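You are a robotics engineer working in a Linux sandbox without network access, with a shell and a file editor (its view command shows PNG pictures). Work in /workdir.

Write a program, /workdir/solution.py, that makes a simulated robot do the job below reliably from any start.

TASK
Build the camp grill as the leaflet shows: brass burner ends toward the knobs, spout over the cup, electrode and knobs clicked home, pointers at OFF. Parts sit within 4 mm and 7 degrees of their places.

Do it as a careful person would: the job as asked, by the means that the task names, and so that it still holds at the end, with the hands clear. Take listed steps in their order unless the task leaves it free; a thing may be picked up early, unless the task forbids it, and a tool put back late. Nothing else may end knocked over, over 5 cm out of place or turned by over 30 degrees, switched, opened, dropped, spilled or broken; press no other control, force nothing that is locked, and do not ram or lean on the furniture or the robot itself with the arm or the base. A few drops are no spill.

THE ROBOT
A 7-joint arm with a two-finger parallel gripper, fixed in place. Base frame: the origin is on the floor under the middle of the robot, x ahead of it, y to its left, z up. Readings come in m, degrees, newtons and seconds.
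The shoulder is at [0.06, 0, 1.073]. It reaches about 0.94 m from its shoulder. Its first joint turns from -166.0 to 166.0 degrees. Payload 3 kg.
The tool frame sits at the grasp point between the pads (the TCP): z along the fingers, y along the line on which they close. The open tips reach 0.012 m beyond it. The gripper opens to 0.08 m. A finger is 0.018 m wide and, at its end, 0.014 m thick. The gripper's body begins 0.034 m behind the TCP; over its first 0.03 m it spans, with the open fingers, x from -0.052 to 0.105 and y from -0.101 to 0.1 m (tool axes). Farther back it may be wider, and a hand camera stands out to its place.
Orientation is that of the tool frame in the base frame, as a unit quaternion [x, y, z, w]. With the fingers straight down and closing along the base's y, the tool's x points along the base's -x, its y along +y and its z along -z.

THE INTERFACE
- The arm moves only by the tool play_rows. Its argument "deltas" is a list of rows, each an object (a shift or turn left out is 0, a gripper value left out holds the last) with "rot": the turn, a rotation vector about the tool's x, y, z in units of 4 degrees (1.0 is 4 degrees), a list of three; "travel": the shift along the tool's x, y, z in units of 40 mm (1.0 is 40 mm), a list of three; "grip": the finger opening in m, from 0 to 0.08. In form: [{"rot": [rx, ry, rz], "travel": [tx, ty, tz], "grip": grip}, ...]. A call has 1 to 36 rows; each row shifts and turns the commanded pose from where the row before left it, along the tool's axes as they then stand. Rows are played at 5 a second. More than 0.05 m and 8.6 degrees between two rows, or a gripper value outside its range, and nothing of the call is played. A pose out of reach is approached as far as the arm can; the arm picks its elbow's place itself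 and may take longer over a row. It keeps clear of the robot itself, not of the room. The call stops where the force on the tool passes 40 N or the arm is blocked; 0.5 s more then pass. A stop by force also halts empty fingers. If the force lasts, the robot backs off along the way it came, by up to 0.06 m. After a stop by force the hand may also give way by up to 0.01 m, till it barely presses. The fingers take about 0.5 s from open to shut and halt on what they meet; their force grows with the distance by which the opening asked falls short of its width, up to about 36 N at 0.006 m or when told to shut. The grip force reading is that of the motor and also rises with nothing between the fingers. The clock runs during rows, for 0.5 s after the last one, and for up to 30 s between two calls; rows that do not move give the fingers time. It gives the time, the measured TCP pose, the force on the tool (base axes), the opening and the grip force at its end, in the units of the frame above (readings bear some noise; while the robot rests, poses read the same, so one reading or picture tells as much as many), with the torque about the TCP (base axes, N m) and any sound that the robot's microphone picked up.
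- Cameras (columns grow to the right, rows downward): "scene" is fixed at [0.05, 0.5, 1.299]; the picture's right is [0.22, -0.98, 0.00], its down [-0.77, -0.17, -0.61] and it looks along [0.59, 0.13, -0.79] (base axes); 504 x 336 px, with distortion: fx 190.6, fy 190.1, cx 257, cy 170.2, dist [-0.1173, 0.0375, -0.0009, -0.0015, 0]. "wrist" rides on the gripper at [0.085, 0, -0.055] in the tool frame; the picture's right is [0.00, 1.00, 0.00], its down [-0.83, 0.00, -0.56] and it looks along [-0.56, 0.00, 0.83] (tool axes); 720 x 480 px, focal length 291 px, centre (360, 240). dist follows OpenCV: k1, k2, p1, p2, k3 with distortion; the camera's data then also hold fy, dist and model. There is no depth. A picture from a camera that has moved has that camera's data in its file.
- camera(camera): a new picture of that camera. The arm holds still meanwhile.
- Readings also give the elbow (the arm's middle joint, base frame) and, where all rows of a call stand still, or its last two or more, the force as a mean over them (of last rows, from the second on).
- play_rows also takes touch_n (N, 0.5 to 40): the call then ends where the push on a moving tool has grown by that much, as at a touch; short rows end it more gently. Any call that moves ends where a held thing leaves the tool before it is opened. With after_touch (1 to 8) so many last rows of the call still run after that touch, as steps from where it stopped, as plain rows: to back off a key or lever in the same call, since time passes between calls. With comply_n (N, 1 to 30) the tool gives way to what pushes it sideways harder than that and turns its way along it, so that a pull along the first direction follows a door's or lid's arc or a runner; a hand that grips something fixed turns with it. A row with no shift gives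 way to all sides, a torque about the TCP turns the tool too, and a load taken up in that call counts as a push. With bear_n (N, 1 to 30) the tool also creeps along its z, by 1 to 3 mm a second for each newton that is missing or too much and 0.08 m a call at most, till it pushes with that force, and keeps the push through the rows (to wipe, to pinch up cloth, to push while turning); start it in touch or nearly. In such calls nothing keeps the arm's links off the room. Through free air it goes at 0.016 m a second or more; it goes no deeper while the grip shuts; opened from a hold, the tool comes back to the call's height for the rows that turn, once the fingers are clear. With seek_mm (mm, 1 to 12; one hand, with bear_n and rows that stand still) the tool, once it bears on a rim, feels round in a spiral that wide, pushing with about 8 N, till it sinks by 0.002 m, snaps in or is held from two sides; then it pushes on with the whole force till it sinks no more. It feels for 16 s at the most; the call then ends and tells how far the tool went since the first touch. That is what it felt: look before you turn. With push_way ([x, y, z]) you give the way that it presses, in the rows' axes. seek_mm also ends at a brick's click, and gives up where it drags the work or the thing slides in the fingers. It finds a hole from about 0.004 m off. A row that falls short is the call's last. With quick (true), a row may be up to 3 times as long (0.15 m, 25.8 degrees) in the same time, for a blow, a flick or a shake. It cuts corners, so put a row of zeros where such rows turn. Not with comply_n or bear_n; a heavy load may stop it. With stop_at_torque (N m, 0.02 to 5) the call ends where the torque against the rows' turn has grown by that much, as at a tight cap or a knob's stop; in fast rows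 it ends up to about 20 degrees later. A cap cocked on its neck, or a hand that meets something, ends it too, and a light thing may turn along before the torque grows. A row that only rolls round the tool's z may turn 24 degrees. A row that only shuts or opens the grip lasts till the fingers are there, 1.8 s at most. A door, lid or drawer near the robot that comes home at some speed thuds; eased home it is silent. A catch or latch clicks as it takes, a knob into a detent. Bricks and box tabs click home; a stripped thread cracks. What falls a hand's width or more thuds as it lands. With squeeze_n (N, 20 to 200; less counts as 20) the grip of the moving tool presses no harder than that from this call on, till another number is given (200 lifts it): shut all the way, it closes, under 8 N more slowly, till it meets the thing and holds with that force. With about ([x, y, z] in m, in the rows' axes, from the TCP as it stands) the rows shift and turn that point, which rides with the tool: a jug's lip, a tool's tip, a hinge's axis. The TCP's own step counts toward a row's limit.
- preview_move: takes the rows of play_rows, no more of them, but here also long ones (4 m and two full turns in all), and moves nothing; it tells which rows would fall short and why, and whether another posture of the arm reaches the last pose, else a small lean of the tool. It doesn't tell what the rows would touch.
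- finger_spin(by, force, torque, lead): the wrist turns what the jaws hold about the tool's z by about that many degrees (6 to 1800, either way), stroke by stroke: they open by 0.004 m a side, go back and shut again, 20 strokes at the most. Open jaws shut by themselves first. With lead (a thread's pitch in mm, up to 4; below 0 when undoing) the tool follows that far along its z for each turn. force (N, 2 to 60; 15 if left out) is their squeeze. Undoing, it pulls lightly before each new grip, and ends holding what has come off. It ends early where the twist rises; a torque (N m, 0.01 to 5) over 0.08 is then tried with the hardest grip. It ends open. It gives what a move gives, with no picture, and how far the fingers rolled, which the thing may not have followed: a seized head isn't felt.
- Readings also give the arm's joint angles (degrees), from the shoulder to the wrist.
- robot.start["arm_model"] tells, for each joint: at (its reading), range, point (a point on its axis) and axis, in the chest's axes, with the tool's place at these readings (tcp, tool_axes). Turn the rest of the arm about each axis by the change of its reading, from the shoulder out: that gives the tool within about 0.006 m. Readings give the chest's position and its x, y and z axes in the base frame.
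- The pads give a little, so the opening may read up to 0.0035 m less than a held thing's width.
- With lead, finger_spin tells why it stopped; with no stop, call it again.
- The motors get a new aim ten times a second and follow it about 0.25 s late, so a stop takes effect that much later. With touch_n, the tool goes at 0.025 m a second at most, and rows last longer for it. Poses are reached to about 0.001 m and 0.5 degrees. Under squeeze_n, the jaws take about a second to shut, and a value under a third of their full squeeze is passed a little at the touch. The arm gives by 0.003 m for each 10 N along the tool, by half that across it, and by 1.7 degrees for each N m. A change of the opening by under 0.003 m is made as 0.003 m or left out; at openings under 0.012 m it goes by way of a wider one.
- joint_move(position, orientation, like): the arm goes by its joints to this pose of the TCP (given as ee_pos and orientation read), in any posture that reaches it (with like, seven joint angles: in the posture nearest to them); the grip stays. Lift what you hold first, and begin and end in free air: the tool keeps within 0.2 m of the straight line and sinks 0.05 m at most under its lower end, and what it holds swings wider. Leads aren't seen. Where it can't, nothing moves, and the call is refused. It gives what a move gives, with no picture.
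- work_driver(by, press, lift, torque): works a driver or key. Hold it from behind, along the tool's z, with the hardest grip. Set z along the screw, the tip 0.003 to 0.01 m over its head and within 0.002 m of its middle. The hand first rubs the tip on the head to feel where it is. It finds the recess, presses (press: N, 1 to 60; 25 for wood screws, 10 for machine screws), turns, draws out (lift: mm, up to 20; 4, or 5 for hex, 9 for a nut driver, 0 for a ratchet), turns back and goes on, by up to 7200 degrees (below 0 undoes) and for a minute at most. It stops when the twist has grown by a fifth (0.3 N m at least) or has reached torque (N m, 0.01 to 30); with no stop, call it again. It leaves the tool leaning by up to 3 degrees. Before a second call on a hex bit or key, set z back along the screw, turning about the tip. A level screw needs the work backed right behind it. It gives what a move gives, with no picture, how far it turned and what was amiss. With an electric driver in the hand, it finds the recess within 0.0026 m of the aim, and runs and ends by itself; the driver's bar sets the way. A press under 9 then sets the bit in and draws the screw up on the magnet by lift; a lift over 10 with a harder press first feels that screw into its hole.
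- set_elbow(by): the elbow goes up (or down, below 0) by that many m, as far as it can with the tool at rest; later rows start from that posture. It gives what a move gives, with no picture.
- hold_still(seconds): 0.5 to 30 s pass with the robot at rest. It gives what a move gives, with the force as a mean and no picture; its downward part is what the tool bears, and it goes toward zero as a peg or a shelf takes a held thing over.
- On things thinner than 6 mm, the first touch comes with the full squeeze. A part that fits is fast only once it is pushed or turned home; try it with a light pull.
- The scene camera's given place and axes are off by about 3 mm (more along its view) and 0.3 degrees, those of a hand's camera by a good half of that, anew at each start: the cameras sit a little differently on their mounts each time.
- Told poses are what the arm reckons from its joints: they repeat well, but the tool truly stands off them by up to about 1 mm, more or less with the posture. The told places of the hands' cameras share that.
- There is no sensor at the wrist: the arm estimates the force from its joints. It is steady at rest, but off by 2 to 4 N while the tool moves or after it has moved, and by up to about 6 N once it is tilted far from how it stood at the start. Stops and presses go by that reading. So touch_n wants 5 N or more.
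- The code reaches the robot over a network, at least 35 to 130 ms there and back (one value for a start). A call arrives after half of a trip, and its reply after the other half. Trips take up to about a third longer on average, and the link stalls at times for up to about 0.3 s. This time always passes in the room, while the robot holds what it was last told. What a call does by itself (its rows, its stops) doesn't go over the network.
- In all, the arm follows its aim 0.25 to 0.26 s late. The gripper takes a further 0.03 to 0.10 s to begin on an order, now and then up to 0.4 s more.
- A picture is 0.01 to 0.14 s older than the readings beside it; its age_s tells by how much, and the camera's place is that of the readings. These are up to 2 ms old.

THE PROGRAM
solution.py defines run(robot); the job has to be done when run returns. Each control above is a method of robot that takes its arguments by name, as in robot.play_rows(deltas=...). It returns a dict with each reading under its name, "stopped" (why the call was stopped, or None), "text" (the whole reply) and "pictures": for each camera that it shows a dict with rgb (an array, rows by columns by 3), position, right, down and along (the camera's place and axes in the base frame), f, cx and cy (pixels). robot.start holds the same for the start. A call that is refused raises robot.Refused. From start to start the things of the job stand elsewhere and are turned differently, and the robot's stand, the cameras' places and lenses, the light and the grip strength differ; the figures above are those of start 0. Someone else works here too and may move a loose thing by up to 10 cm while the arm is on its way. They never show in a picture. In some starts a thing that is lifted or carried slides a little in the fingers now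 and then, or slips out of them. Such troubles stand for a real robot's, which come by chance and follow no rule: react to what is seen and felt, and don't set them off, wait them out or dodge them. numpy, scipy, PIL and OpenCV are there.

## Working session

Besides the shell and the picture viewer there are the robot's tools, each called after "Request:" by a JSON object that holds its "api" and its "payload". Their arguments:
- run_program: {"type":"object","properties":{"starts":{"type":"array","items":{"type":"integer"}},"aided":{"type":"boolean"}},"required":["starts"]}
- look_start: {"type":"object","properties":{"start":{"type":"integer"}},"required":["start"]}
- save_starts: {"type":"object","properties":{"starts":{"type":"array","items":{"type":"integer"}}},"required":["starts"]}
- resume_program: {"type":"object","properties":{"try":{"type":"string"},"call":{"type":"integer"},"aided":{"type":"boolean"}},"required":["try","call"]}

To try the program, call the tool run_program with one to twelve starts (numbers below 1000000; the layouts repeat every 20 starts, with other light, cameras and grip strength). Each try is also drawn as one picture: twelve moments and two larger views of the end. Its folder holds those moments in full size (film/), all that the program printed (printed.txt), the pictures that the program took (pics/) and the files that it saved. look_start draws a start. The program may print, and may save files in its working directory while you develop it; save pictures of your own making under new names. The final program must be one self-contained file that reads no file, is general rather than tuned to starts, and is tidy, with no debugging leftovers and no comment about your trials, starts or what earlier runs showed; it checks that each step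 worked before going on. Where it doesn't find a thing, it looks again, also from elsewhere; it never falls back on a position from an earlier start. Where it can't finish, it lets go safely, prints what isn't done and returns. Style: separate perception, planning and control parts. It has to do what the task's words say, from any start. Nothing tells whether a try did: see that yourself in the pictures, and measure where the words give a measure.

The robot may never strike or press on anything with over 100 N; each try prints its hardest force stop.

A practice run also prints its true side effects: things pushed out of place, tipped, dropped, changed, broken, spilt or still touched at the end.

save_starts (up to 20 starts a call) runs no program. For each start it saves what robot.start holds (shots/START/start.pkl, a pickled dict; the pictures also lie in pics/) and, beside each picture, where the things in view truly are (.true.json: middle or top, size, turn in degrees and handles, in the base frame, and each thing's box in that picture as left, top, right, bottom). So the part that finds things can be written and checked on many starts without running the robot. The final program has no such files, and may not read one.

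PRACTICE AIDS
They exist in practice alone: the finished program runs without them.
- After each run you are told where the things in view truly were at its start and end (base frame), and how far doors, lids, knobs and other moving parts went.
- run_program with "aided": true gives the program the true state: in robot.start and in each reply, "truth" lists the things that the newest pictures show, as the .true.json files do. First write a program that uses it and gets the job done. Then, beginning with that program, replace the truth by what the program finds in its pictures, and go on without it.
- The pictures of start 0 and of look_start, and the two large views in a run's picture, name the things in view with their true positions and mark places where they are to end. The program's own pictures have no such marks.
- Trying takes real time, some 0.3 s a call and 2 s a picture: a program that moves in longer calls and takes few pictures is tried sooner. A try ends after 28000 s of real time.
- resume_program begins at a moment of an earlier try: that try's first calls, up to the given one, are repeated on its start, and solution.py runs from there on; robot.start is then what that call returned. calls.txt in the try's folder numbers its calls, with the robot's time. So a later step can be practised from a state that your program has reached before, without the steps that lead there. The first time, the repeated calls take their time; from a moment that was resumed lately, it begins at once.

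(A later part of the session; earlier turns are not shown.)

```bash
cd /workdir; cat src/30_fit.py src/35_search.py
```

```text
# ----------------------------------------------------------------------------
# Perception: fitting the models to pictures
# ----------------------------------------------------------------------------

NOMINAL_MOUNT = frame(unit([[0, 1, 0], [-0.827, 0, -0.5623], [-0.5623, 0, 0.827]]).T, (85, 0, -55))

# Bounds of log(red / green), log(green / blue) and log(green), with the table as white.
COLOURS = {
    "dark": ((-0.15, -0.20, -4.00), (0.16, 0.16, -0.70)),
    "steel": ((-0.10, -0.12, -0.70), (0.10, 0.14, 1.00)),
    "white": ((-0.10, -0.10, -0.40), (0.12, 0.20, 1.00)),
    "red": ((0.50, -0.20, -2.00), (1.20, 0.15, -0.30)),
    "tan": ((0.12, 0.23, -1.00), (0.26, 0.42, 0.00)),
    "brass": ((0.18, 0.75, -1.30), (0.50, 2.20, 0.40)),
    "orange": ((0.20, 0.55, -0.70), (0.55, 2.20, 0.70)),
}
COLOUR_BLUR = (0.05, 0.08, 0.2)


class Lens:
    """What is learnt about the wrist camera in a run: its place on the tool and its white."""

    def __init__(self):
        self.mount = NOMINAL_MOUNT
        self.white = np.full(3, 150.0)

    def likeness(self, rgb, colour):
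        """How well raw pixel values match a named colour, from 0 to 1."""
        level = np.log((rgb + 4) / (self.white + 4)).astype(np.float32)
        features = (level[..., 0] - level[..., 1], level[..., 1] - level[..., 2], level[..., 1])
        excess = sum((np.maximum(np.maximum(low - value, value - high), 0) / blur) ** 2
                     for value, low, high, blur in zip(features, *COLOURS[colour], COLOUR_BLUR))
        return np.exp(-0.5 * excess)


class View:
    """A wrist picture with the tool's pose and the finger opening that go with it."""

    def __init__(self, picture, tool, opening, lens):
        self.rgb = np.asarray(picture["rgb"])
        self.focal = float(picture["f"])
        self.centre = np.array([picture["cx"], picture["cy"]], float) - 0.5
        self.tool, self.opening, self.lens = tool, opening, lens
        self.size = np.array(self.rgb.shape[1::-1])
        self.gain = 200.0 / max(np.percentile(self.rgb[::4, ::4], 95), 20.0)
        self.image = cv2.GaussianBlur(self.rgb.astype(np.float32) * np.float32(self.gain), (0, 0), 0.6)
        self.riders = [(finger_shape(opening, 1.2), frame())]      # what rides on the tool and hides things
        self.fresh = np.ones(self.rgb.shape[:2], np.uint8)          # the pixels whose edges count

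    @property
    def camera(self):
        return self.tool @ self.lens.mount

    def pixels(self, in_camera):
        return in_camera[..., :2] / np.maximum(in_camera[..., 2:], 1.0) * self.focal + self.centre

    def project(self, points):
        return self.pixels(apply(inverse(self.camera), points))

    def contains(self, pixels, border=4):
        return ((pixels > border) & (pixels < self.size - (border + 1, border + 14))).all(-1)

    def shows(self, points, others=()):
        """Which points of the base frame are in the picture, with nothing known in front."""
        shown = self.contains(self.project(points))
        for shape, pose in [*((shape, self.tool @ pose) for shape, pose in self.riders), *others]:
            if shown.any():
                local = inverse(pose)
                shown[shown] = ~shape.hides(apply(local, self.camera[:3, 3]), apply(local, points[shown]), 0.3)
        return shown

    def colours(self, points):
        return sample(self.image, self.project(points)[None])[0] / self.gain


def sample(image, pixels):
    return cv2.remap(image, np.ascontiguousarray(pixels, np.float32), None, cv2.INTER_LINEAR,
                     borderMode=cv2.BORDER_REPLICATE)


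def visible_edges(view, shape, pose, others=(), reach=2):
    """The model's edge points that the view should show: points, pixels, normals, indices."""
    to_camera = inverse(view.camera) @ pose
    eye = inverse(to_camera)[:3, 3]
    points, tangents = shape.edges_from(eye)
    pixels = view.pixels(apply(to_camera, points))
    along = view.pixels(apply(to_camera, points + tangents)) - pixels
    depth = apply(to_camera, points)[:, 2]
    keep = view.contains(pixels) & (np.linalg.norm(along, axis=1) * depth > 0.2 * view.focal)
    keep[:len(shape.fine)] &= ~shape.fine | (reach * depth[:len(shape.fine)] < 1.6 * view.focal)
    keep[keep] = view.fresh[tuple(np.round(pixels[keep]).astype(int).T[::-1])] > 0
    keep[keep] = view.shows(apply(pose, points[keep]), others)
    keep[keep] = ~shape.hides(eye, points[keep])
    along = unit(along[keep])
    return points[keep], pixels[keep], np.c_[-along[:, 1], along[:, 0]], np.flatnonzero(keep)


def unexplained(view, things):
    """The view without the edges that the known things account for."""
    rest = copy(view)
    rest.fresh = view.fresh.copy()
    for k, (shape, pose) in enumerate(things):
        _, pixels, normals, _ = visible_edges(view, shape, pose, things[:k] + things[k + 1:])
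        along = 4 * normals[:, ::-1] * (1, -1)
        cv2.polylines(rest.fresh, list(np.round(np.stack([pixels - along, pixels + along], 1)).astype(np.int32)), False, 0, 3)
    return rest


def nearest_edges(view, pixels, normals, reach):
    """Along each normal, the offset in pixels of the likeliest edge, and its strength."""
    steps = np.arange(-reach - 1.0, reach + 1.01, 0.5)
    line = pixels[:, None] + steps[None, :, None] * normals[:, None]
    along = np.c_[normals[:, 1], -normals[:, 0]][:, None]
    profile = sum(sample(view.image, line + k * along) for k in (-1.5, -0.5, 0.5, 1.5)) / 4
    slope = np.linalg.norm(profile[:, 2:] - profile[:, :-2], axis=2) / np.sqrt(3)
    left, middle, right = slope[:, :-2], slope[:, 1:-1], slope[:, 2:]
    merit = np.sqrt(middle) * np.exp(-(steps[2:-2] / reach) ** 2) * ((middle >= left) & (middle > right))
    best = np.arange(len(pixels)), merit.argmax(1)
    bend = np.minimum(left[best] - 2 * middle[best] + right[best], -1e-6)
    offset = steps[2:-2][best[1]] + np.clip(0.25 * (left[best] - right[best]) / bend, -0.25, 0.25)
    level = profile[:, 2:-2].mean(2)[best]
    return offset, np.where(merit[best] > 0, middle[best] * np.sqrt(120.0 / (level + 20.0)), 0.0)


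def match_edges(view, shape, pose, reach, others=()):
    """For each edge point: its place, how a shift moves it across the edge, the gap, a weight."""
    points, pixels, normals, _ = visible_edges(view, shape, pose, others, reach)
    if not len(points):
        return np.zeros((0, 3)), np.zeros((0, 3)), np.zeros(0), np.zeros(0)
    offset, strength = nearest_edges(view, pixels, normals, reach)
    seen = apply(inverse(view.camera) @ pose, points)
    slope = np.c_[normals, -(normals * seen[:, :2]).sum(1) / seen[:, 2]] * view.focal / seen[:, 2:]
    return apply(pose, points), slope @ view.camera[:3, :3].T, offset, np.clip((strength - 1.5) / 6.0, 0.0, 1.0)


def match_all(views, shape, pose, reach, others=()):
    matches = [match_edges(view, shape, pose, reach, others) for view in views]
    return [np.concatenate(column) for column in zip(*matches)]


def by_twist(points, slope, pivot):
    """How a twist of the thing in the frame pivot moves its edge points."""
    slope = slope @ pivot[:3, :3]
    return np.c_[slope, np.radians(np.cross(apply(inverse(pivot), points), slope))]


def robust_solve(matrix, offset, weight, slack, home, scale):
    """Least squares, held toward home, that discounts edges which disagree with the rest."""
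    stiffness = 1.0 / np.asarray(slack, float) ** 2
    step = np.zeros(matrix.shape[1])
    for _ in range(5):
        trust = weight / (1 + ((offset - matrix @ step) / scale) ** 2) ** 2
        normal = matrix.T @ (matrix * trust[:, None]) + np.diag(stiffness)
        step = np.linalg.solve(normal, matrix.T @ (trust * offset) + stiffness * home)
    return step


def fit_pose(views, shape, pose, slack, reaches=(6, 4, 3, 2, 2), others=(), pivot=None, anchor=None):
    """Moves the pose till the model's edges lie on those of the pictures.

    slack tells, for the six freedoms of the frame pivot, how far the thing is likely off anchor.
    """
    anchor = pose if anchor is None else anchor
    pivot = shift(*apply(anchor, shape.middle)) if pivot is None else pivot
    for reach in reaches:
        points, slope, offset, weight = match_all(views, shape, pose, reach, others)
        home = to_twist(inverse(pivot) @ anchor @ inverse(pose) @ pivot)
        step = robust_solve(by_twist(points, slope, pivot), offset, weight, slack, home, 0.5 * reach)
        pose = pivot @ from_twist(step) @ inverse(pivot) @ pose
    return pose


def edge_support(views, shape, pose, others=()):
    """The share of the edges in view that the pictures confirm, and their number."""
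    _, _, offset, weight = match_all(views, shape, pose, 2.5, others)
    agreement = np.sqrt(weight) * np.exp(-(offset / 1.2) ** 2)
    return agreement.sum() / max(len(offset), 1), len(offset)


def colour_support(views, shape, pose, others=()):
    """How well the least matching of the model's colours in view is confirmed."""
    found = {}
    for view in views:
        for colour, facing in shape.spots_from(apply(inverse(pose), view.camera[:3, 3])).items():
            shown = apply(pose, facing)[view.shows(apply(pose, facing), others)]
            if len(shown):
                found.setdefault(colour, []).extend(view.lens.likeness(view.colours(shown), colour))
    return min((np.mean(values) for values in found.values()), default=0.0 if shape.paints else 1.0)


def support(views, shape, pose, others=(), colourless=0.4):
    """From 0 to 1, how well the pictures bear out that the thing is at this pose."""
    share, count = edge_support(views, shape, pose, others)
    in_view = min(1.0, count / min(len(shape.points) / 4, 100))
    return share * in_view * min(1.0, colourless + colour_support(views, shape, pose, others))


def calibrate(views, shape, pose):
    """Finds the camera's place on the tool from views of a thing that stands on the table."""
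    lens, count = views[0].lens, len(views)
    anchor = planar(*pose[:2, 3], TABLE_TOP, yaw_of(pose))
    told, cameras = [view.tool for view in views], [view.camera for view in views]
    for reach in (10, 8, 8, 6, 6, 5, 4, 3, 3, 2, 2, 2):
        play = (0.1, 0.1, 0.1, 0.02, 0.02, 0.02) if reach > 5 else (0.4, 0.4, 0.4, 0.05, 0.05, 0.05)
        slack = np.r_[20, 20, 0.3, 0.05, 0.05, 5, 3, 3, 3, 0.4, 0.4, 0.4, np.tile(play, count)]
        equations = []
        for number, view in enumerate(views):
            points, slope, offset, weight = match_edges(view, shape, pose, reach)
            by_camera = -by_twist(points, slope, view.camera)
            by_view = np.kron(np.eye(count)[number], by_camera)
            equations.append((np.c_[by_twist(points, slope, pose), by_camera, by_view], offset, weight))
        home = [inverse(pose) @ anchor, inverse(lens.mount) @ NOMINAL_MOUNT]
        home += [inverse(camera) @ tool @ lens.mount for camera, tool in zip(cameras, told)]
        step = robust_solve(*(np.concatenate(column) for column in zip(*equations)), slack,
                            np.concatenate([to_twist(way) for way in home]), 0.5 * reach).reshape(-1, 6)
        pose, lens.mount = pose @ from_twist(step[0]), lens.mount @ from_twist(step[1])
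        cameras = [camera @ from_twist(step[1]) @ from_twist(own) for camera, own in zip(cameras, step[2:])]
        for view, camera in zip(views, cameras):
            view.tool = camera @ inverse(lens.mount)
    return pose


def table_white(views, points):
    """The colour of the bare table: the light share of what is seen at these points."""
    colours = np.vstack([view.colours(points[view.shows(points)]) for view in views])
    level = colours.min(1)
    low, high = np.percentile(level, [65, 90])
    return np.median(colours[(level >= low) & (level <= high)], 0)
# ----------------------------------------------------------------------------
# Perception: searching a stretch of the table for a thing
# ----------------------------------------------------------------------------

class Overview:
    """Views laid flat on level planes over a square, to try a model at all its places at once."""

    DIRECTIONS = 18

    def __init__(self, views, centre, half_width, cell):
        self.views, self.cell = views, cell
        self.count = 2 * int(half_width / cell)
        self.corner = np.array(centre[:2]) - (self.count - 1) / 2 * cell
        self.masks = [self._clear_pixels(view) for view in views]
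        self.layers = {}

    @staticmethod
    def _clear_pixels(view):
        mask = np.zeros(view.rgb.shape[:2], np.float32)
        mask[3:-16, 3:-3] = 1
        for shape, pose in view.riders:
            for corners in shape.corners:
                outline = cv2.convexHull(view.project(apply(view.tool @ pose, corners)).astype(np.int32))
                cv2.fillConvexPoly(mask, outline, 0)
        return cv2.erode(mask, np.ones((5, 5))) * view.fresh

    def _flat(self, view, image, height, fineness):
        """The image on the level plane, with fineness pixels to a cell."""
        size = self.cell / fineness
        origin = self.corner - (self.cell - size) / 2
        plane = inverse(view.camera)[:3] @ [[size, 0, origin[0]], [0, size, origin[1]], [0, 0, height], [0, 0, 1]]
        lens = np.array([[view.focal, 0, view.centre[0]], [0, view.focal, view.centre[1]], [0, 0, 1]])
        flat = cv2.warpPerspective(image, lens @ plane, (self.count * fineness,) * 2,
                                   flags=cv2.INTER_LINEAR | cv2.WARP_INVERSE_MAP)
        if image.ndim == 2:
            steps = np.arange(self.count * fineness)
            flat *= plane[2, 0] * steps + plane[2, 1] * steps[:, None] + plane[2, 2] > 40
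        return flat

    def _edges(self, view, height):
        """Edge strength, from 0 to 1, as a complex number at twice the edge's angle."""
        flat = np.sqrt(self._flat(view, view.image, height, 2) + 10)
        dx, dy = (cv2.Sobel(flat, cv2.CV_32F, *order, scale=0.125) for order in ((1, 0), (0, 1)))
        xx, yy, xy = (cv2.transform(a * b, np.ones((1, 3))) for a, b in ((dx, dx), (dy, dy), (dx, dy)))
        vector = np.dstack([yy - xx, -2 * xy]) / (xx + yy + 0.15)[..., None]
        vector = cv2.resize(cv2.GaussianBlur(vector, (0, 0), 1.0), (self.count,) * 2, interpolation=cv2.INTER_AREA)
        return vector[..., 0] + 1j * vector[..., 1]

    def layer(self, colour, height):
        """The map of a colour, or of the edges where colour is None, over all views."""
        if (colour, height) not in self.layers:
            total, weights = np.zeros((self.count,) * 2, np.float32), 0.02
            for view, mask in zip(self.views, self.masks):
                weight = self._flat(view, mask, height, 1)
                if not weight.any():
                    continue
                if colour is None:
                    found = self._edges(view, height)
                else:
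                    found = view.lens.likeness(self._flat(view, view.image, height, 1) / view.gain, colour)
                total, weights = total + weight * found, weights + weight
            self.layers[colour, height] = (total / weights).astype(np.float32 if colour else np.complex64)
        return self.layers[colour, height]

    def _facing(self, colour, height, angle):
        """The same map, with only the edges that run at this angle."""
        step = 0 if colour else round(angle / np.pi * self.DIRECTIONS) % self.DIRECTIONS
        if (colour, height, step) not in self.layers:
            facing = self.layer(colour, height) * np.exp(-2j * np.pi * step / self.DIRECTIONS)
            self.layers[colour, height, step] = facing.real.astype(np.float32)
        return self.layers[colour, height, step]

    def _probes(self, shape, rest, number):
        """What a thing at rest shows from above: (colour, point, edge angle, weight)."""
        eye = apply(inverse(rest), (0, 0, 1e4))
        points, tangents = shape.edges_from(eye)
        tangents = tangents @ rest[:3, :3].T
        keep = (np.abs(tangents[:, 2]) < 0.75) & ~shape.hides(eye, points)
        keep[:len(shape.fine)] &= ~shape.fine
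        chosen = np.flatnonzero(keep)[::keep.sum() // number + 1]
        probes = [(None, apply(rest, points[k]), np.arctan2(tangents[k, 1], tangents[k, 0]), 2 / len(chosen))
                  for k in chosen]
        spots = shape.spots_from(eye)
        return probes + [(colour, point, 0.0, 1 / len(points) / len(spots))
                         for colour, points in spots.items() for point in apply(rest, points)]

    def _yaws(self, points, span):
        radius = np.linalg.norm(points[:, :2], axis=1).max() / self.cell
        return np.linspace(0, span, int(np.radians(span) * radius / 1.5) + 4, endpoint=False)

    @staticmethod
    def _peaks(score, number):
        rows, columns = np.nonzero(score >= cv2.dilate(score, np.ones((7, 7))))
        order = np.argsort(-score[rows, columns])[:number]
        return zip(rows[order], columns[order])

    def likely_poses(self, shape, rest, span, number):
        """The best few poses of a thing that lies as in rest, turned by up to span."""
        probes, count = self._probes(shape, rest, 120), self.count
        points = np.array([probe[1] for probe in probes])
        heights = [int(4 * round(z / 4)) for z in points[:, 2]]
        best, best_yaw = np.full((count, count), -1.0, np.float32), np.zeros((count, count))
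        for yaw in self._yaws(points, span):
            score = np.zeros((count, count), np.float32)
            cells = np.round(apply(turn(z=yaw), points)[:, :2] / self.cell).astype(int)
            for (colour, _, angle, weight), (dx, dy), height in zip(probes, cells, heights):
                found = self._facing(colour, height, angle + np.radians(yaw))
                target = score[max(0, -dy):count - max(0, dy), max(0, -dx):count - max(0, dx)]
                target += np.float32(weight) * found[max(0, dy):count + min(0, dy), max(0, dx):count + min(0, dx)]
            best_yaw[score > best] = yaw
            best = np.maximum(best, score)
        return [planar(*(self.corner + self.cell * np.array([x, y])), 0, best_yaw[y, x]) @ rest
                for y, x in self._peaks(best, number)]

    def _score(self, probes, poses, yaw):
        """How well the maps bear out the probes at each of the poses."""
        score, levels = np.zeros(len(poses), np.float32), np.arange(TABLE_TOP, TABLE_TOP + 160, 4)
        to_cells = np.diag([1 / self.cell, 1 / self.cell, 1 / 4, 1]) @ shift(*-self.corner, -TABLE_TOP)
        poses = np.float32(np.ascontiguousarray((to_cells @ poses)[:, :3].transpose(1, 2, 0)))
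        for colour, point, angle, weight in probes:
            if colour not in self.layers:
                self.layers[colour] = np.array([self.layer(colour, height) for height in levels])
            x, y, z = (np.float32([*point, 1]) @ poses + 0.5).astype(np.int32)
            found = self.layers[colour].ravel().take((z * self.count + y) * self.count + x, mode="clip")
            score += np.float32(weight) * (found if colour else (found * np.complex64(np.exp(-2j * (angle + yaw)))).real)
        return score

    def fallen_poses(self, shape, rest, span, relief, settles, number):
        """The same for a thing that has come down on whatever stands there: (score, pose)."""
        rest = shift(*-apply(rest, shape.middle)) @ rest
        probes, (feet, spacing) = self._probes(shape, rest, 60), underside(shape, rest)
        spots = self.corner + self.cell * grid_of(*[np.arange(self.count)] * 2)[:, ::-1]
        best, best_poses = np.full(len(spots), -1.0, np.float32), np.zeros((len(spots), 4, 4))
        for yaw in self._yaws(feet, span):
            poses = relief.dropped(spots, apply(turn(z=yaw), feet), spacing, settles) @ turn(z=yaw)
            score = self._score(probes, poses, np.radians(yaw))
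            best_poses[score > best] = poses[score > best]
            best = np.maximum(best, score)
        cells = [y * self.count + x for y, x in self._peaks(best.reshape(self.count, -1), number)]
        return [(best[cell], best_poses[cell] @ rest) for cell in cells]


def underside(shape, rest):
    """Points a little within the outline on the underside of a thing at rest, and half their spacing."""
    size = np.ptp(apply(rest, shape.hull), axis=0)[:2]
    spacing = np.clip(np.sqrt(size.prod() / 50), 6, 24)
    points = apply(rest, shape.skin(spacing / 2))
    points[:, :2] *= np.clip(1 - (spacing + 3) / size, 0.05, 1)
    points = points[np.argsort(points[:, 2])]
    return points[np.unique(np.round(points[:, :2] / spacing), axis=0, return_index=True)[1]], int(spacing / 2)


RESTING, FALLEN = (6, 6, 0.1, 0.1, 0.1, 4), (6, 6, 6, 8, 8, 8)


def merit(find):
    return find[0]


def overlap(shape, a, b):
    """Whether a thing at pose b would have its middle within one at pose a."""
    middle = apply(inverse(a) @ b, shape.middle)
    return bool(((middle > shape.hull.min(0) - 4) & (middle < shape.hull.max(0) + 4)).all())


def half_turned(shape, pose):
    pivot = shift(*apply(pose, shape.middle))
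    return pivot @ turn(z=180) @ inverse(pivot) @ pose


def crowded(shape, pose, others):
    """Whether a thing at this pose would reach well into one of the others."""
    points = apply(pose, shape.points - np.clip(shape.points - shape.middle, -2.5, 2.5))
    return sum(other.holds(apply(inverse(place), points), -0.3) for other, place in others) > 0.17


def distinct(shape, finds):
    """The finds, which are pairs of a merit and a pose, best first and each place once."""
    kept = []
    for find in sorted(finds, key=merit, reverse=True):
        if np.isfinite(find[0]) and not any(overlap(shape, better, find[1]) for _, better in kept):
            kept.append(find)
    return kept


def ranked(views, kind, guesses, others, reach=4):
    """The guesses fitted to the views, with their support."""
    poses = [fit_pose(views, kind.shape, guess, RESTING, (reach, 4, 3, 2), others) for guess in guesses]
    return distinct(kind.shape, [(support(views, kind.shape, pose, others), pose) for pose in poses
                                 if not crowded(kind.shape, pose, others)])


def candidates(overview, kind, rests, others, number=6):
    """Where in the overview a thing of this kind may be, lying as in one of the rests."""
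    guesses = [pose for rest in rests for pose in overview.likely_poses(kind.shape, rest, kind.span, number)]
    if kind.span > 180:
        guesses += [half_turned(kind.shape, pose) for pose in guesses]
    return ranked(overview.views, kind, guesses, others, 2 * overview.cell)


def look_alikes(shape):
    """Turns and shifts, in a thing's own frame, after which it fills nearly the same space."""
    size, middle = np.ptp(shape.hull, axis=0), shift(*shape.skin(4).mean(0))
    jumps = [frame(matrix) for matrix in Rotation.create_group("O").as_matrix()
             if (np.abs(np.abs(matrix) @ size - size) < 0.45 * size).all()]
    for axis, side in product(np.eye(3), SIDES):
        radius = np.linalg.norm(size * (1 - axis)) / 2
        jumps += [turn(*side * axis * angle) for angle in (22, 45, 67, 112, 135, 157) if angle * radius < 1100 or radius < 15]
        jumps += [turn(*side * axis * 400 / radius)] * int(radius > 50)
        jumps += [shift(*side * axis * way) for way in (5, 12, 24, 40) if way < max(6, size @ axis / 4)]
    return [middle @ jump @ inverse(middle) for jump in jumps]


def weighed(views, shape, guess, others):
    """A guess at a fallen thing, fitted, after its evidence: the edges it explains, less those it lacks."""
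    pose = fit_pose(views, shape, guess, FALLEN, (6, 4, 2.5), others)
    share, count = edge_support(views, shape, pose, others)
    evidence = count * (share * min(1.0, 0.6 + colour_support(views, shape, pose, others)) - 0.4)
    return -np.inf if count < 40 or crowded(shape, pose, others) else evidence, pose


def make_out(views, shape, guess, others):
    """Climbs from a guess by way of look-alikes to the pose with the most evidence: (evidence, pose)."""
    best, jumps = weighed(views, shape, guess, others), look_alikes(shape)
    for _ in range(4):
        last, best = best, max([best, *(weighed(views, shape, best[1] @ jump, others) for jump in jumps)], key=merit)
        if best[0] < last[0] + 0.05 * abs(last[0]) or np.isinf(best[0]):
            break
    return best


def resting_on(floor, shape, pose):
    """The pose, with the thing's middle over the origin and its lowest point at the height floor."""
    return shift(*-apply(pose, shape.middle)[:2], floor - apply(pose, shape.hull)[:, 2].min()) @ pose
```

```bash
cd /workdir; cat src/60_planner.py
```

```text
# ----------------------------------------------------------------------------
# Planning: grips, viewpoints and routes
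# ----------------------------------------------------------------------------

RELEASE_GAP, MOST_GRIPS = 3.5, 400
FINGER_PLAY = {14: 0.0, 9: 0.2, 5: 0.8, 3: 3.0}     # spare opening before a grip, and its cost


@dataclass(eq=False)
class Place:
    """Where a part may be put: a seat, or a stopover from which it can be gripped better."""
    host: Thing
    local: np.ndarray
    entry: float = 0.0
    seat: int = None
    cost: float = 0.0
    swing: list = ()            # the tool's way down in the part's frame, if the part is laid over from upended

    @property
    def pose(self):
        return self.host.pose @ self.local


@dataclass
class Plan:
    """How to take a part and where to put it, or else the way to slide it free."""
    grip: Grip
    opening: float
    cost: float
    place: Place = None
    way: list = None
    swing: list = ()            # the tool's way up in the part's frame, if the part is upended


def cost_of(plan):
    return plan.cost if plan else np.inf


def is_roomy(plan):
    return plan is not None and plan.opening > plan.grip.width + 4


def way_out(tool):
    """The steepest direction in which open fingers can leave what lies between them."""
    return unit(UP - tool[2, 1] * tool[:3, 1] - 1e-3 * tool[:3, 2])


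def steepness(tools):
    """The cost of tool poses that are not upright; most of it goes to jaws that don't close level."""
    return (1 + tools[..., 2, 2]) + 3 * np.abs(tools[..., 2, 1])


def heading_of(tool):
    return np.degrees(np.arctan2(-tool[0, 1], tool[1, 1]))


def chance_grips(shape, pose):
    """Pinches that would hold a thing however it lies, found by sweeping the pads over it from many sides."""
    def swept(image, cells):
        return cv2.dilate(image, np.ones((cells, cells), np.uint8))

    points, grips = apply(pose, shape.skin(2)), []
    middle, level_axis = points.mean(0), pose[:3, np.abs(pose[2, :3]).argmin()]
    stride = int(np.clip(np.ptp(shape.hull, axis=0).max() / 30, 2, 6))
    headings = np.degrees(np.arctan2(level_axis[1], level_axis[0])) + np.arange(0, 360, 15)
    for heading, roll, pitch in grid_of(headings, (0, -12, 12, -24, 24), range(-60, 61, 15)):
        tool = shift(*middle) @ turn(z=heading) @ turn(x=roll) @ tool_down(0, pitch)
        local = apply(inverse(tool), points)
        corner = 2 * np.floor(local[:, ::2].min(0) / 2) - 8
        cells = np.round((local[:, ::2] - corner) / 2).astype(int)
        sides = np.full((2, *cells.max(0) + 5), -1e3, np.float32)
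        for image, side in zip(sides, SIDES):
            np.maximum.at(image, tuple(cells.T), np.float32(side * local[:, 1]))
        left, right = swept(sides[0], 7), swept(sides[1], 7)
        width, thickness = left + right, swept(sides[0], 2) + swept(sides[1], 2)
        bulge, skew = swept(sides[0], 11) + swept(sides[1], 11) - width, width - swept(thickness, 7)
        x, z = np.meshgrid(*(start + 2 * np.arange(count) for start, count in zip(corner, width.shape)), indexing="ij")
        spots = np.dstack([x, (right - left) / 2, z - 3])
        tips = tool[2, 3] + (spots + (0, 0, FINGER_TIP)) @ tool[2, :3] - 9 * abs(tool[2, 0]) - (width / 2 + 17) * abs(tool[2, 1])
        costs = 3 + skew / 2 + np.minimum(width - swept(thickness, 3), 2) / 2 + np.hypot(x, z) / 30
        firm = (width > 2.2) & (width < 70) & (bulge < 0.8) & (skew < 4) & (tips > points[:, 2].min() + 0.8)
        for row in np.flatnonzero(firm.any(1) & (x[:, 0] / 2 % stride == 0)):
            depths = np.flatnonzero(firm[row])
            grips += [Grip(inverse(pose) @ tool @ shift(*spots[row, k]), float(width[row, k]), float(costs[row, k]), doubt=6)
                      for k in {depths[0], depths[costs[row, depths].argmin()]}]
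    return grips


def come_to_rest(kind, pose):
    """The thing turned about its middle into the nearest of its rests."""
    top = max((pose[:3, :3] @ rest[2, :3] for rest in kind.rests), key=lambda top: top[2])
    pivot = shift(*apply(pose, kind.shape.middle))
    return pivot @ turn(*righting(top)) @ inverse(pivot) @ pose


def righting(direction):
    """The least turn that makes the direction point up, as a rotation vector."""
    return unit(np.cross(direction, UP)) * np.degrees(np.arccos(np.clip(direction[2], -1, 1)))


def arc(foot, heading, length, angles, pitches):
    """Tool poses on a circle about the foot, which lies that way and at these angles from straight down."""
    return [shift(*foot) @ turn(z=heading) @ turn(y=-angle) @ shift(z=length) @ turn(y=angle) @ tool_down(0, pitch)
            for angle, pitch in zip(angles, pitches)]


def spread(toll, start):
    """The least sum of tolls from the start to each cell of a grid."""
    distance = np.full(toll.shape, np.inf)
    distance[start] = 0
    for _ in range(max(toll.shape)):
        distance = np.minimum(distance, minimum_filter(distance, 3) + toll)
        for axis in range(toll.ndim):
            distance = np.minimum(distance, minimum_filter(distance, np.eye(toll.ndim, dtype=int)[axis] * 2 + 1) + 0.7 * toll)
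    return distance


def trace_back(distance, end):
    """The cells from the start to the end."""
    way = [np.array(end)]
    while distance[tuple(way[0])] > 0:
        near = np.clip(way[0] + grid_of(*[(-1, 0, 1)] * distance.ndim).astype(int), 0, np.array(distance.shape) - 1)
        way.insert(0, near[distance[tuple(near.T)].argmin()])
    return way


class Planner:
    """Chooses tool poses that the arm reaches and that keep the hand clear of things."""

    def __init__(self, kinematics, world):
        self.kinematics, self.world = kinematics, world
        self.hand, self.coarse_hand = hand_shape().skin(4), hand_shape().skin(14)
        self.shut_fingers = finger_shape(0.1).skin(2)

    def relief(self, *left_out):
        return Relief(self.world.others(*left_out), yaw_of(self.world.one(FIREBOX).pose))

    def fingers(self, opening):
        return self.shut_fingers + np.sign(self.shut_fingers[:, 1:2]) * (0, opening / 2, 0)

    def body(self, opening, load=None):
        """Points on all that travels with the tool; load is a shape with its pose in the tool frame."""
        points = [self.coarse_hand, self.fingers(opening)[::12]]
        return np.vstack(points + ([apply(load[1], load[0].skin(12))] if load else []))

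    def finger_risk(self, relief, tool, opening):
        """How near the fingers come to things at this pose and on their way out."""
        way = way_out(tool)
        poses = [shift(*step * way) @ tool for step in ((0, 15, 30) if way[2] < 0.99 else (0,))]
        tight = relief.room(poses, self.fingers(opening), 0, 1, 2, 4).min(1) < 0.4
        return np.inf if tight[0] else np.dot((1.0, 0.6, 0.3), tight[1:])

    def hand_risk(self, relief, poses):
        near, far = relief.room(poses, self.hand, 2, 7)
        return np.where(near < 1.5, np.inf, np.clip(1 - far / 8, 0, 1))

    def effort(self, relief, poses):
        """Postures for the poses and their strain, which is endless where the arm can't go."""
        joints, short = self.kinematics.solve(poses)
        _, anchors, _ = self.kinematics.forward(joints)
        blocked = short > 0.5
        for share in (0.0, 0.3, 0.6):
            link = anchors[:, 4] + share * (anchors[:, 3] - anchors[:, 4])
            blocked |= relief.room([shift(*point) for point in link], [(0, 0, 0)], 70)[0] < 75
        return joints, np.where(blocked, np.inf, self.kinematics.strain(joints))

    def _rate(self, relief, poses, costs):
        """Adds the hand's risk and the arm's strain to the costs; also gives the postures."""
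        costs = np.where(poses[:, 2, 2] > 0.1, np.inf, costs)
        joints = np.zeros((len(poses), 7))
        for measure in ("hand", "arm"):
            good = np.isfinite(costs)
            if good.any() and measure == "hand":
                costs[good] += self.hand_risk(relief, poses[good])
            elif good.any():
                joints[good], strain = self.effort(relief, poses[good])
                ways = [shift(*50 * way_out(pose) + 20 * UP) for pose in poses[good]]
                costs[good] += strain + self.effort(relief, ways @ poses[good])[1]
        return costs, joints

    def _rate_grips(self, relief, holds, costs):
        """The same for pairs of a part's pose and a grip, both at rest and tipped up."""
        if any(grip.tilt for _, grip in holds):
            costs = self._rate(relief, np.array([raised(pose @ tipped(grip.tilt) @ grip.tool, 30)
                                                 for pose, grip in holds]), costs)[0]
        return self._rate(relief, np.array([pose @ grip.tool for pose, grip in holds]), costs)

    def usable(self, thing, grips, relief=None):
        """The likeliest grips that come from above as the thing now lies, and plainly run into nothing."""
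        def clear(grip):
            shape, way = thing.kind.shape, way_out(thing.pose @ grip.tool) @ thing.pose[:3, :3]
            fingers = apply(grip.tool, self.fingers(grip.width + 3)[::5])
            return not shape.holds(apply(grip.tool, self.hand), 3) and (
                shape.holds(fingers, 0) or not any(shape.holds(fingers + back * way, 0) for back in (8, 16, 30)))

        tools = thing.pose @ np.reshape([grip.tool for grip in grips], (-1, 4, 4))
        order = np.argsort(steepness(tools) + [grip.cost for grip in grips], kind="stable")
        order = order[tools[order, 2, 2] < -0.25]
        if relief and len(order) > MOST_GRIPS:
            order = order[relief.room(tools[order], self.coarse_hand, 2)[0] > 1.5]
            order = [k for k in order if relief.room(tools[k], self.fingers(grips[k].width + 3)[::12], 0)[0] > 0.4]
        return [grips[k] for k in order[:MOST_GRIPS] if clear(grips[k])]

    def picks(self, relief, thing, grips):
        """The grips that can be had where the thing lies: (grip, opening, cost, posture)."""
        grips = self.usable(thing, grips, relief)
        if not grips:
            return []
        tools = np.array([thing.pose @ grip.tool for grip in grips])
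        options = np.array([[self.finger_risk(relief, tool, min(grip.width + play, 80)) + cost
                             for play, cost in FINGER_PLAY.items()] for grip, tool in zip(grips, tools)])
        options[np.isinf(options[:, -1])] = np.inf
        openings = np.array(list(FINGER_PLAY))[options.argmin(1)] + [grip.width for grip in grips]
        costs = options.min(1) + steepness(tools) + [grip.cost for grip in grips]
        costs, joints = self._rate_grips(relief, [(thing.pose, grip) for grip in grips], costs)
        return [pick for pick in zip(grips, openings, costs, joints) if np.isfinite(pick[2])]

    def plans(self, relief, picks, places):
        """Yields the ways to put a part at one of the places after one of the picks, about best first."""
        pairs = [(pick, place, place.pose @ pick[0].result.tool) for pick, place in product(picks, places)]
        pairs = sorted(((pick[2] + place.cost + steepness(tool), pick, place, tool) for pick, place, tool in pairs
                        if tool[2, 2] < 0.1), key=lambda pair: pair[0])
        for first in range(0, len(pairs), 500):
            costs, picks, places, tools = zip(*pairs[first:first + 500])
            costs = [cost + self.finger_risk(relief, tool, pick[0].result.width + RELEASE_GAP)
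                     for cost, pick, tool in zip(costs, picks, tools)]
            costs, joints = self._rate_grips(relief, [(place.pose, pick[0].result) for pick, place in zip(picks, places)], costs)
            costs += np.abs(joints - [pick[3] for pick in picks])[:, 4:].sum(1) / 300
            for k in np.argsort(costs)[:np.isfinite(costs).sum()]:
                yield Plan(*picks[k][:2], costs[k], places[k])

    def seating(self, thing, relief=None):
        """The best plan that takes the thing straight to a free seat, if there is one."""
        kind, relief = thing.kind, relief or self.relief(thing)
        seats = [Place(self.world.one(FIREBOX), pose, kind.entry, seat) for seat in self.world.free_seats(kind)
                 for pose in turned_alike(kind, kind.seats[seat])]
        return next(self.plans(relief, self.picks(relief, thing, kind.grips), seats), None)

    def stands(self, relief, thing):
        """The stands on the grill from which the thing could go on to a seat."""
        kind, firebox = thing.kind, self.world.one(FIREBOX)
        rooms = relief.room([firebox.pose @ stand for stand in kind.stands], kind.shape.skin(6), 3)[0]
        onward = [(stand, self.seating(Thing(kind, firebox.pose @ stand), relief))
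                  for stand, room in zip(kind.stands, rooms) if room > -2 - kind.entry * kind.round]
        return [Place(firebox, pose, kind.entry * kind.round, cost=plan.cost) for stand, plan in onward if plan
                for pose in turned_alike(kind, stand)]

    def open_spots(self, relief, thing):
        """For each tray and the plate, the point of its floor with the most room round it."""
        for host in self.world.things:
            if host.kind.floor and host is not thing and tilt_of(host.pose) < 3:
                points = grid_of(*np.outer(host.kind.shape.hull.max(0)[:2], np.linspace(-0.7, 0.7, 9)), (host.kind.floor,))
                rooms = relief.room([host.pose @ shift(*point) for point in points], [(0, 0, 2)], 20, 30, 40, 55, 70)
                yield host, points[((rooms > 0).sum(0) - np.hypot(*points.T[:2]) / 200).argmax()]

    def lay_downs(self, relief, thing):
        """Open places where the thing can be let go so that it comes to rest as near upright as may be."""
        shape, turns = thing.kind.shape, []
        rests = [(thing.pose[:3, :3] @ rest[2, :3], round(tilt_of(rest))) for rest in thing.kind.rests]
        for tilt in {tilt for _, tilt in rests if tilt < tilt_of(come_to_rest(thing.kind, thing.pose)) + 10}:
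            way = righting(max((top for top, its_tilt in rests if its_tilt == tilt), key=lambda top: top[2]))
            for short in (0, 14, 28, 42)[:2 if tilt and len(rests) > 2 else 4]:
                pose = turn(*way - short * unit(way)) @ thing.pose
                fall = apply(resting_on(0, shape, pose) - resting_on(0, shape, come_to_rest(thing.kind, pose)), shape.middle)[2]
                if not short or (np.linalg.norm(way) > short + 10 and fall < 25):
                    turns.append((turn(z=-yaw_of(pose)) @ pose, tilt / 12 + short / 14))
        return [replace(place, local=raised(place.local, fall), cost=place.cost + fall / 2)
                for place in self._open_places(relief, thing, turns) for fall in (0, 6, 14)]

    def _open_places(self, relief, thing, turns):
        """The places at the open spots where the thing has room; turns are its attitudes with their costs."""
        shape = thing.kind.shape
        places = [Place(host, shift(*spot[:2]) @ resting_on(spot[2], shape, turn(z=yaw) @ pose), cost=cost)
                  for host, spot in self.open_spots(relief, thing) for pose, cost in turns for yaw in ALL_ROUND]
        rooms = relief.room([place.pose for place in places], shape.skin(10), 6)[0] if places else []
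        return [place for place, room in zip(places, rooms) if room > -2]

    def turning_over(self, relief, thing, grips):
        """For a long part on its back: upend it by one end, and lay it over while it pivots in the fingers."""
        def far_end(grip):
            return apply(inverse(grip.tool), shape.middle - (np.sign(grip.tool[0, 3]) * half, 0, 0))

        def cost_of_way(poses):
            return self._rate(relief, np.array(poses), np.zeros(len(poses)))[0].max()

        shape, half = thing.kind.shape, np.ptp(thing.kind.shape.hull[:, 0]) / 2
        grips = [grip for grip in grips if 8 < half - abs(grip.tool[0, 3]) < 26 and abs((thing.pose @ grip.tool)[2, 1]) < 0.1
                 and 0.4 < unit(far_end(grip))[0] < 0.9]
        for grip, opening, cost, _ in sorted(self.picks(relief, thing, grips), key=lambda pick: pick[2])[:6]:
            tool, (across, _, along) = thing.pose @ grip.tool, far_end(grip)
            length, hang = np.hypot(across, along), np.degrees(np.arctan2(across, along))
            angles = np.linspace(np.degrees(np.arctan2(tool[2, 0], -tool[2, 2])) - hang, 0, 10)
            up = arc(apply(tool, (across, 0, along)) + 6 * UP, heading_of(tool), length, angles, angles + hang)
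            plans = []
            for place in self._open_places(relief, thing, [(frame(), 0)]) if np.isfinite(cost_of_way(up)) else ():
                down = arc((half + 3, 0, 8), 0, length, np.linspace(20, 88, 10), np.linspace(hang + 20, 0, 10))
                down = [shift(-k) @ pose for k, pose in enumerate(down)]
                plans.append(Plan(grip, opening, cost + cost_of_way(place.pose @ down), replace(place, swing=down),
                                  swing=list(inverse(thing.pose) @ up)))
            if np.isfinite(min(map(cost_of, plans), default=np.inf)):
                return min(plans, key=cost_of)
        return None

    def setting_down(self, thing, relief=None, look_ahead=True):
        """The best plan that lays the thing down in an open place from which it can go on, if there is one."""
        kind, relief = thing.kind, relief or self.relief(thing)
        grips = [*kind.grips, *kind.spare_grips, *chance_grips(kind.shape, thing.pose)]
        if kind in (BURNER, SHIELD) and tilt_of(thing.pose) > 135 and (plan := self.turning_over(relief, thing, grips)):
            return plan
        tried = []
        for plan in self.plans(relief, self.picks(relief, thing, grips), self.lay_downs(relief, thing)):
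            floor = apply(plan.place.host.pose, (0, 0, plan.place.host.kind.floor))[2]
            pose = shift(*apply(plan.place.pose, kind.shape.middle)[:2]) @ resting_on(
                floor, kind.shape, come_to_rest(kind, plan.place.pose))
            if all(max(gap(pose, other)) > 40 for _, other in tried):
                if not look_ahead or self._goes_on(Thing(kind, pose), relief):
                    return plan
                tried.append((plan, pose))
            if len(tried) == 8:
                break
        return tried[0][0] if tried else None

    def _goes_on(self, thing, relief):
        plan = self.best_plan(thing, relief, False)
        return bool(plan and plan.place) and (plan.place.host.kind is FIREBOX or tilt_of(plan.place.pose) < tilt_of(thing.pose) - 25)

    def best_plan(self, thing, relief=None, look_ahead=True):
        """Straight to a seat with a roomy grip if that can be; else a slide, a tight grip or a stopover."""
        kind, relief = thing.kind, relief or self.relief(thing)
        plan = self.seating(thing, relief)
        if plan and not is_roomy(plan) and kind is SHIELD:
            plan = self.slide(relief, thing) or plan
        if plan is None and kind.stands:
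            grips = kind.grips if kind.round else [*kind.grips, *kind.spare_grips]
            plan = next(self.plans(relief, self.picks(relief, thing, grips), self.stands(relief, thing)), None)
        if plan is None and kind is SHIELD and tilt_of(thing.pose) < 3:
            plan = self.slide(relief, thing)
        return plan or self.setting_down(thing, relief, look_ahead) or self.slide(relief, thing)

    def hindrance(self, thing):
        """The small loose part without which the thing could be gripped much better, if there is one."""
        def distance(part):
            return np.linalg.norm(apply(thing.pose, thing.kind.shape.points) - part.middle, axis=1).min()

        near = [part for kind in (KNOB, CUP) for part in self.world.loose(kind) if part is not thing and distance(part) < 65]
        cost = cost_of(self.best_plan(thing))
        return next((part for part in sorted(near, key=distance)
                     if cost_of(self.best_plan(thing, self.relief(thing, part))) < cost - 2 and self.setting_down(part)), None)

    def slide(self, relief, thing):
        """For a hemmed-in thing: where to press on it, and its way to a place where it can be gripped."""
        kind, presses = thing.kind, self.usable(thing, thing.kind.presses)
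        if not presses:
            return None
        steps = np.arange(-45, 46) * 3.5
        moves, size, start = grid_of(steps, steps, (0,)), (len(steps),) * 2, (len(steps) // 2,) * 2
        poses, skin = np.array([shift(*move) @ thing.pose for move in moves]), kind.shape.skin(14)
        rubbing = np.dot((60, 6, 1), np.array(relief.room(poses, skin, 0, 1, 4)) < -2)
        near = (rubbing < 60) | (np.linalg.norm(moves, axis=1) < 6)
        ends = poses @ inverse(thing.pose) @ come_to_rest(kind, thing.pose)
        ends[:, 2, 3] -= relief.room(ends, skin, 0)[0]
        level = (apply(inverse(thing.pose), thing.middle) @ (ends - poses)[:, 2, :3].T + (ends - poses)[:, 2, 3]) > -30
        rest = Thing(kind, come_to_rest(kind, thing.pose))
        grips = self.usable(rest, [*kind.grips, *kind.spare_grips]) or self.usable(rest, chance_grips(kind.shape, rest.pose))
        ways = []
        for press in presses:
            toll = np.full(len(poses), np.inf)
            clear = relief.room(poses[near] @ press.tool, self.body(press.width), 2)[0] > 0
            toll[near] = np.where(clear & level[near], 1 + rubbing[near], np.inf)
            toll = toll.reshape(size)
            if not np.isfinite(toll[start] + self._rate(relief, (thing.pose @ press.tool)[None], [0.0])[0][0]):
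                continue
            distance = spread(toll, start)
            behind = moves[:, :2] @ (thing.middle - (thing.pose @ press.tool)[:3, 3])[:2] > -1
            reached = np.flatnonzero(np.isfinite(distance.ravel()) & (rubbing < 6) & behind & moves.any(1))
            total = distance.ravel()[reached] + self._cramp(relief, ends[reached], skin, grips[:3])
            for end in reached[np.argsort(total)[:40:8]]:
                if self.picks(relief, Thing(kind, ends[end]), grips):
                    way = trace_back(distance, np.unravel_index(end, size))
                    way = [inverse(thing.pose) @ poses[np.ravel_multi_index(cell, size)] for cell in way]
                    ways.append(Plan(press, press.width, total[reached == end][0], way=way))
                    break
            if len(ways) > 1:
                break
        return min(ways, key=cost_of, default=None)

    def _cramp(self, relief, poses, skin, grips):
        """For each pose of a thing, how little room the easiest of these grips would have, and how uneven the ground is."""
        best = np.full(len(poses), np.inf)
        for grip in grips:
            rooms = relief.room(poses @ grip.tool, self.body(grip.width + 5), 1, 3, 6, 10)
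            best = np.minimum(best, np.dot((1000, 40, 15, 5), np.array(rooms) < 0.3))
        return best + 200 * (relief.room(poses, skin[np.abs(skin[:, 0]) < 8], 0)[0] > 1.5)

    def standoff(self, tool, distance, aside=0):
        """The tool drawn back and to its upper or nearer side, as far as it reaches, with the open hand clear."""
        relief, way = self.relief(), way_out(tool)
        side = tool[:3, 1] * np.sign(tool[:3, 1] @ (5 * UP - unit(tool[:3, 3] * (1, 1, 0))))
        poses = np.array([shift(*share * (distance * way + aside * side)) @ tool for share in (1, 0.8, 0.6, 0.4)])
        poses[:, 2, 3] += np.maximum(0, 4 - relief.room(poses, self.body(80), 3)[0])
        return poses[np.argmax(self.effort(relief, poses)[1] < 1.5)]

    def viewpoint(self, point, distance, heading, pitch, body):
        """A free tool pose with the point in clear view, as near as may be to the wishes."""
        relief = self.relief()
        ray = NOMINAL_MOUNT[:3, :3] @ unit((0, -0.15, 1))
        wishes = grid_of(np.arange(-180, 180, 15), (0, -15, 15, -30 * np.sign(pitch)), (0, 30, 70, 120))
        poses = np.array([shift(*point) @ tool_down(heading + turned, pitch + leaned)
                          @ shift(*(-NOMINAL_MOUNT[:3, 3] - (distance + back) * ray)) for turned, leaned, back in wishes])
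        costs = np.abs(wishes) @ (1 / 45, 1 / 25, 1 / 40) + self.effort(relief, poses)[1]
        costs[relief.room(poses, body, 15)[0] < 15] = np.inf
        return poses[costs.argmin()] if np.isfinite(costs.min()) else None

    def routes(self, start, joints, goal, body, relief):
        """Ways from start to goal, lowest first: straight up, across above all things, straight down."""
        goal_joints = self.kinematics.solve([goal])[0][0]
        expected = (goal_joints - joints) @ (1, 0, 1, 0, 0, 0, -1)
        swing = expected + wrap(heading_of(goal) - heading_of(start) - expected)
        unswung = frame(turn(z=-swing)[:3, :3] @ goal[:3, :3], goal[:3, 3])
        distance, angle = gap(start, unswung)
        shares = np.linspace(0, 1, int(np.clip(max(distance / 20, (angle + abs(swing)) / 8), 2, 30)) + 1)
        inward = unit((self.kinematics.anchors[0] - (start + goal)[:3, 3] / 2) * (1, 1, 0))
        routes = []
        for bow in (0, 80, -80, 160):
            poses = np.array([blend(start, unswung, share) for share in shares])
            poses[:, :3, :3] = [turn(z=share * swing)[:3, :3] for share in shares] @ poses[:, :3, :3]
            poses[:, :3, 3] += np.outer(bow * np.sin(np.pi * shares), inward)
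            lack = 12 - relief.room(poses, body, 15)[0]
            level = np.where(lack > 0, poses[:, 2, 3] + lack, 0).max()
            poses[:, 2, 3] = np.maximum(poses[:, 2, 3], level)
            routes.append((poses[:, 2, 3].mean() + abs(bow) / 3, list(poses)))
        return [poses for _, poses in sorted(routes, key=lambda route: route[0])]
```

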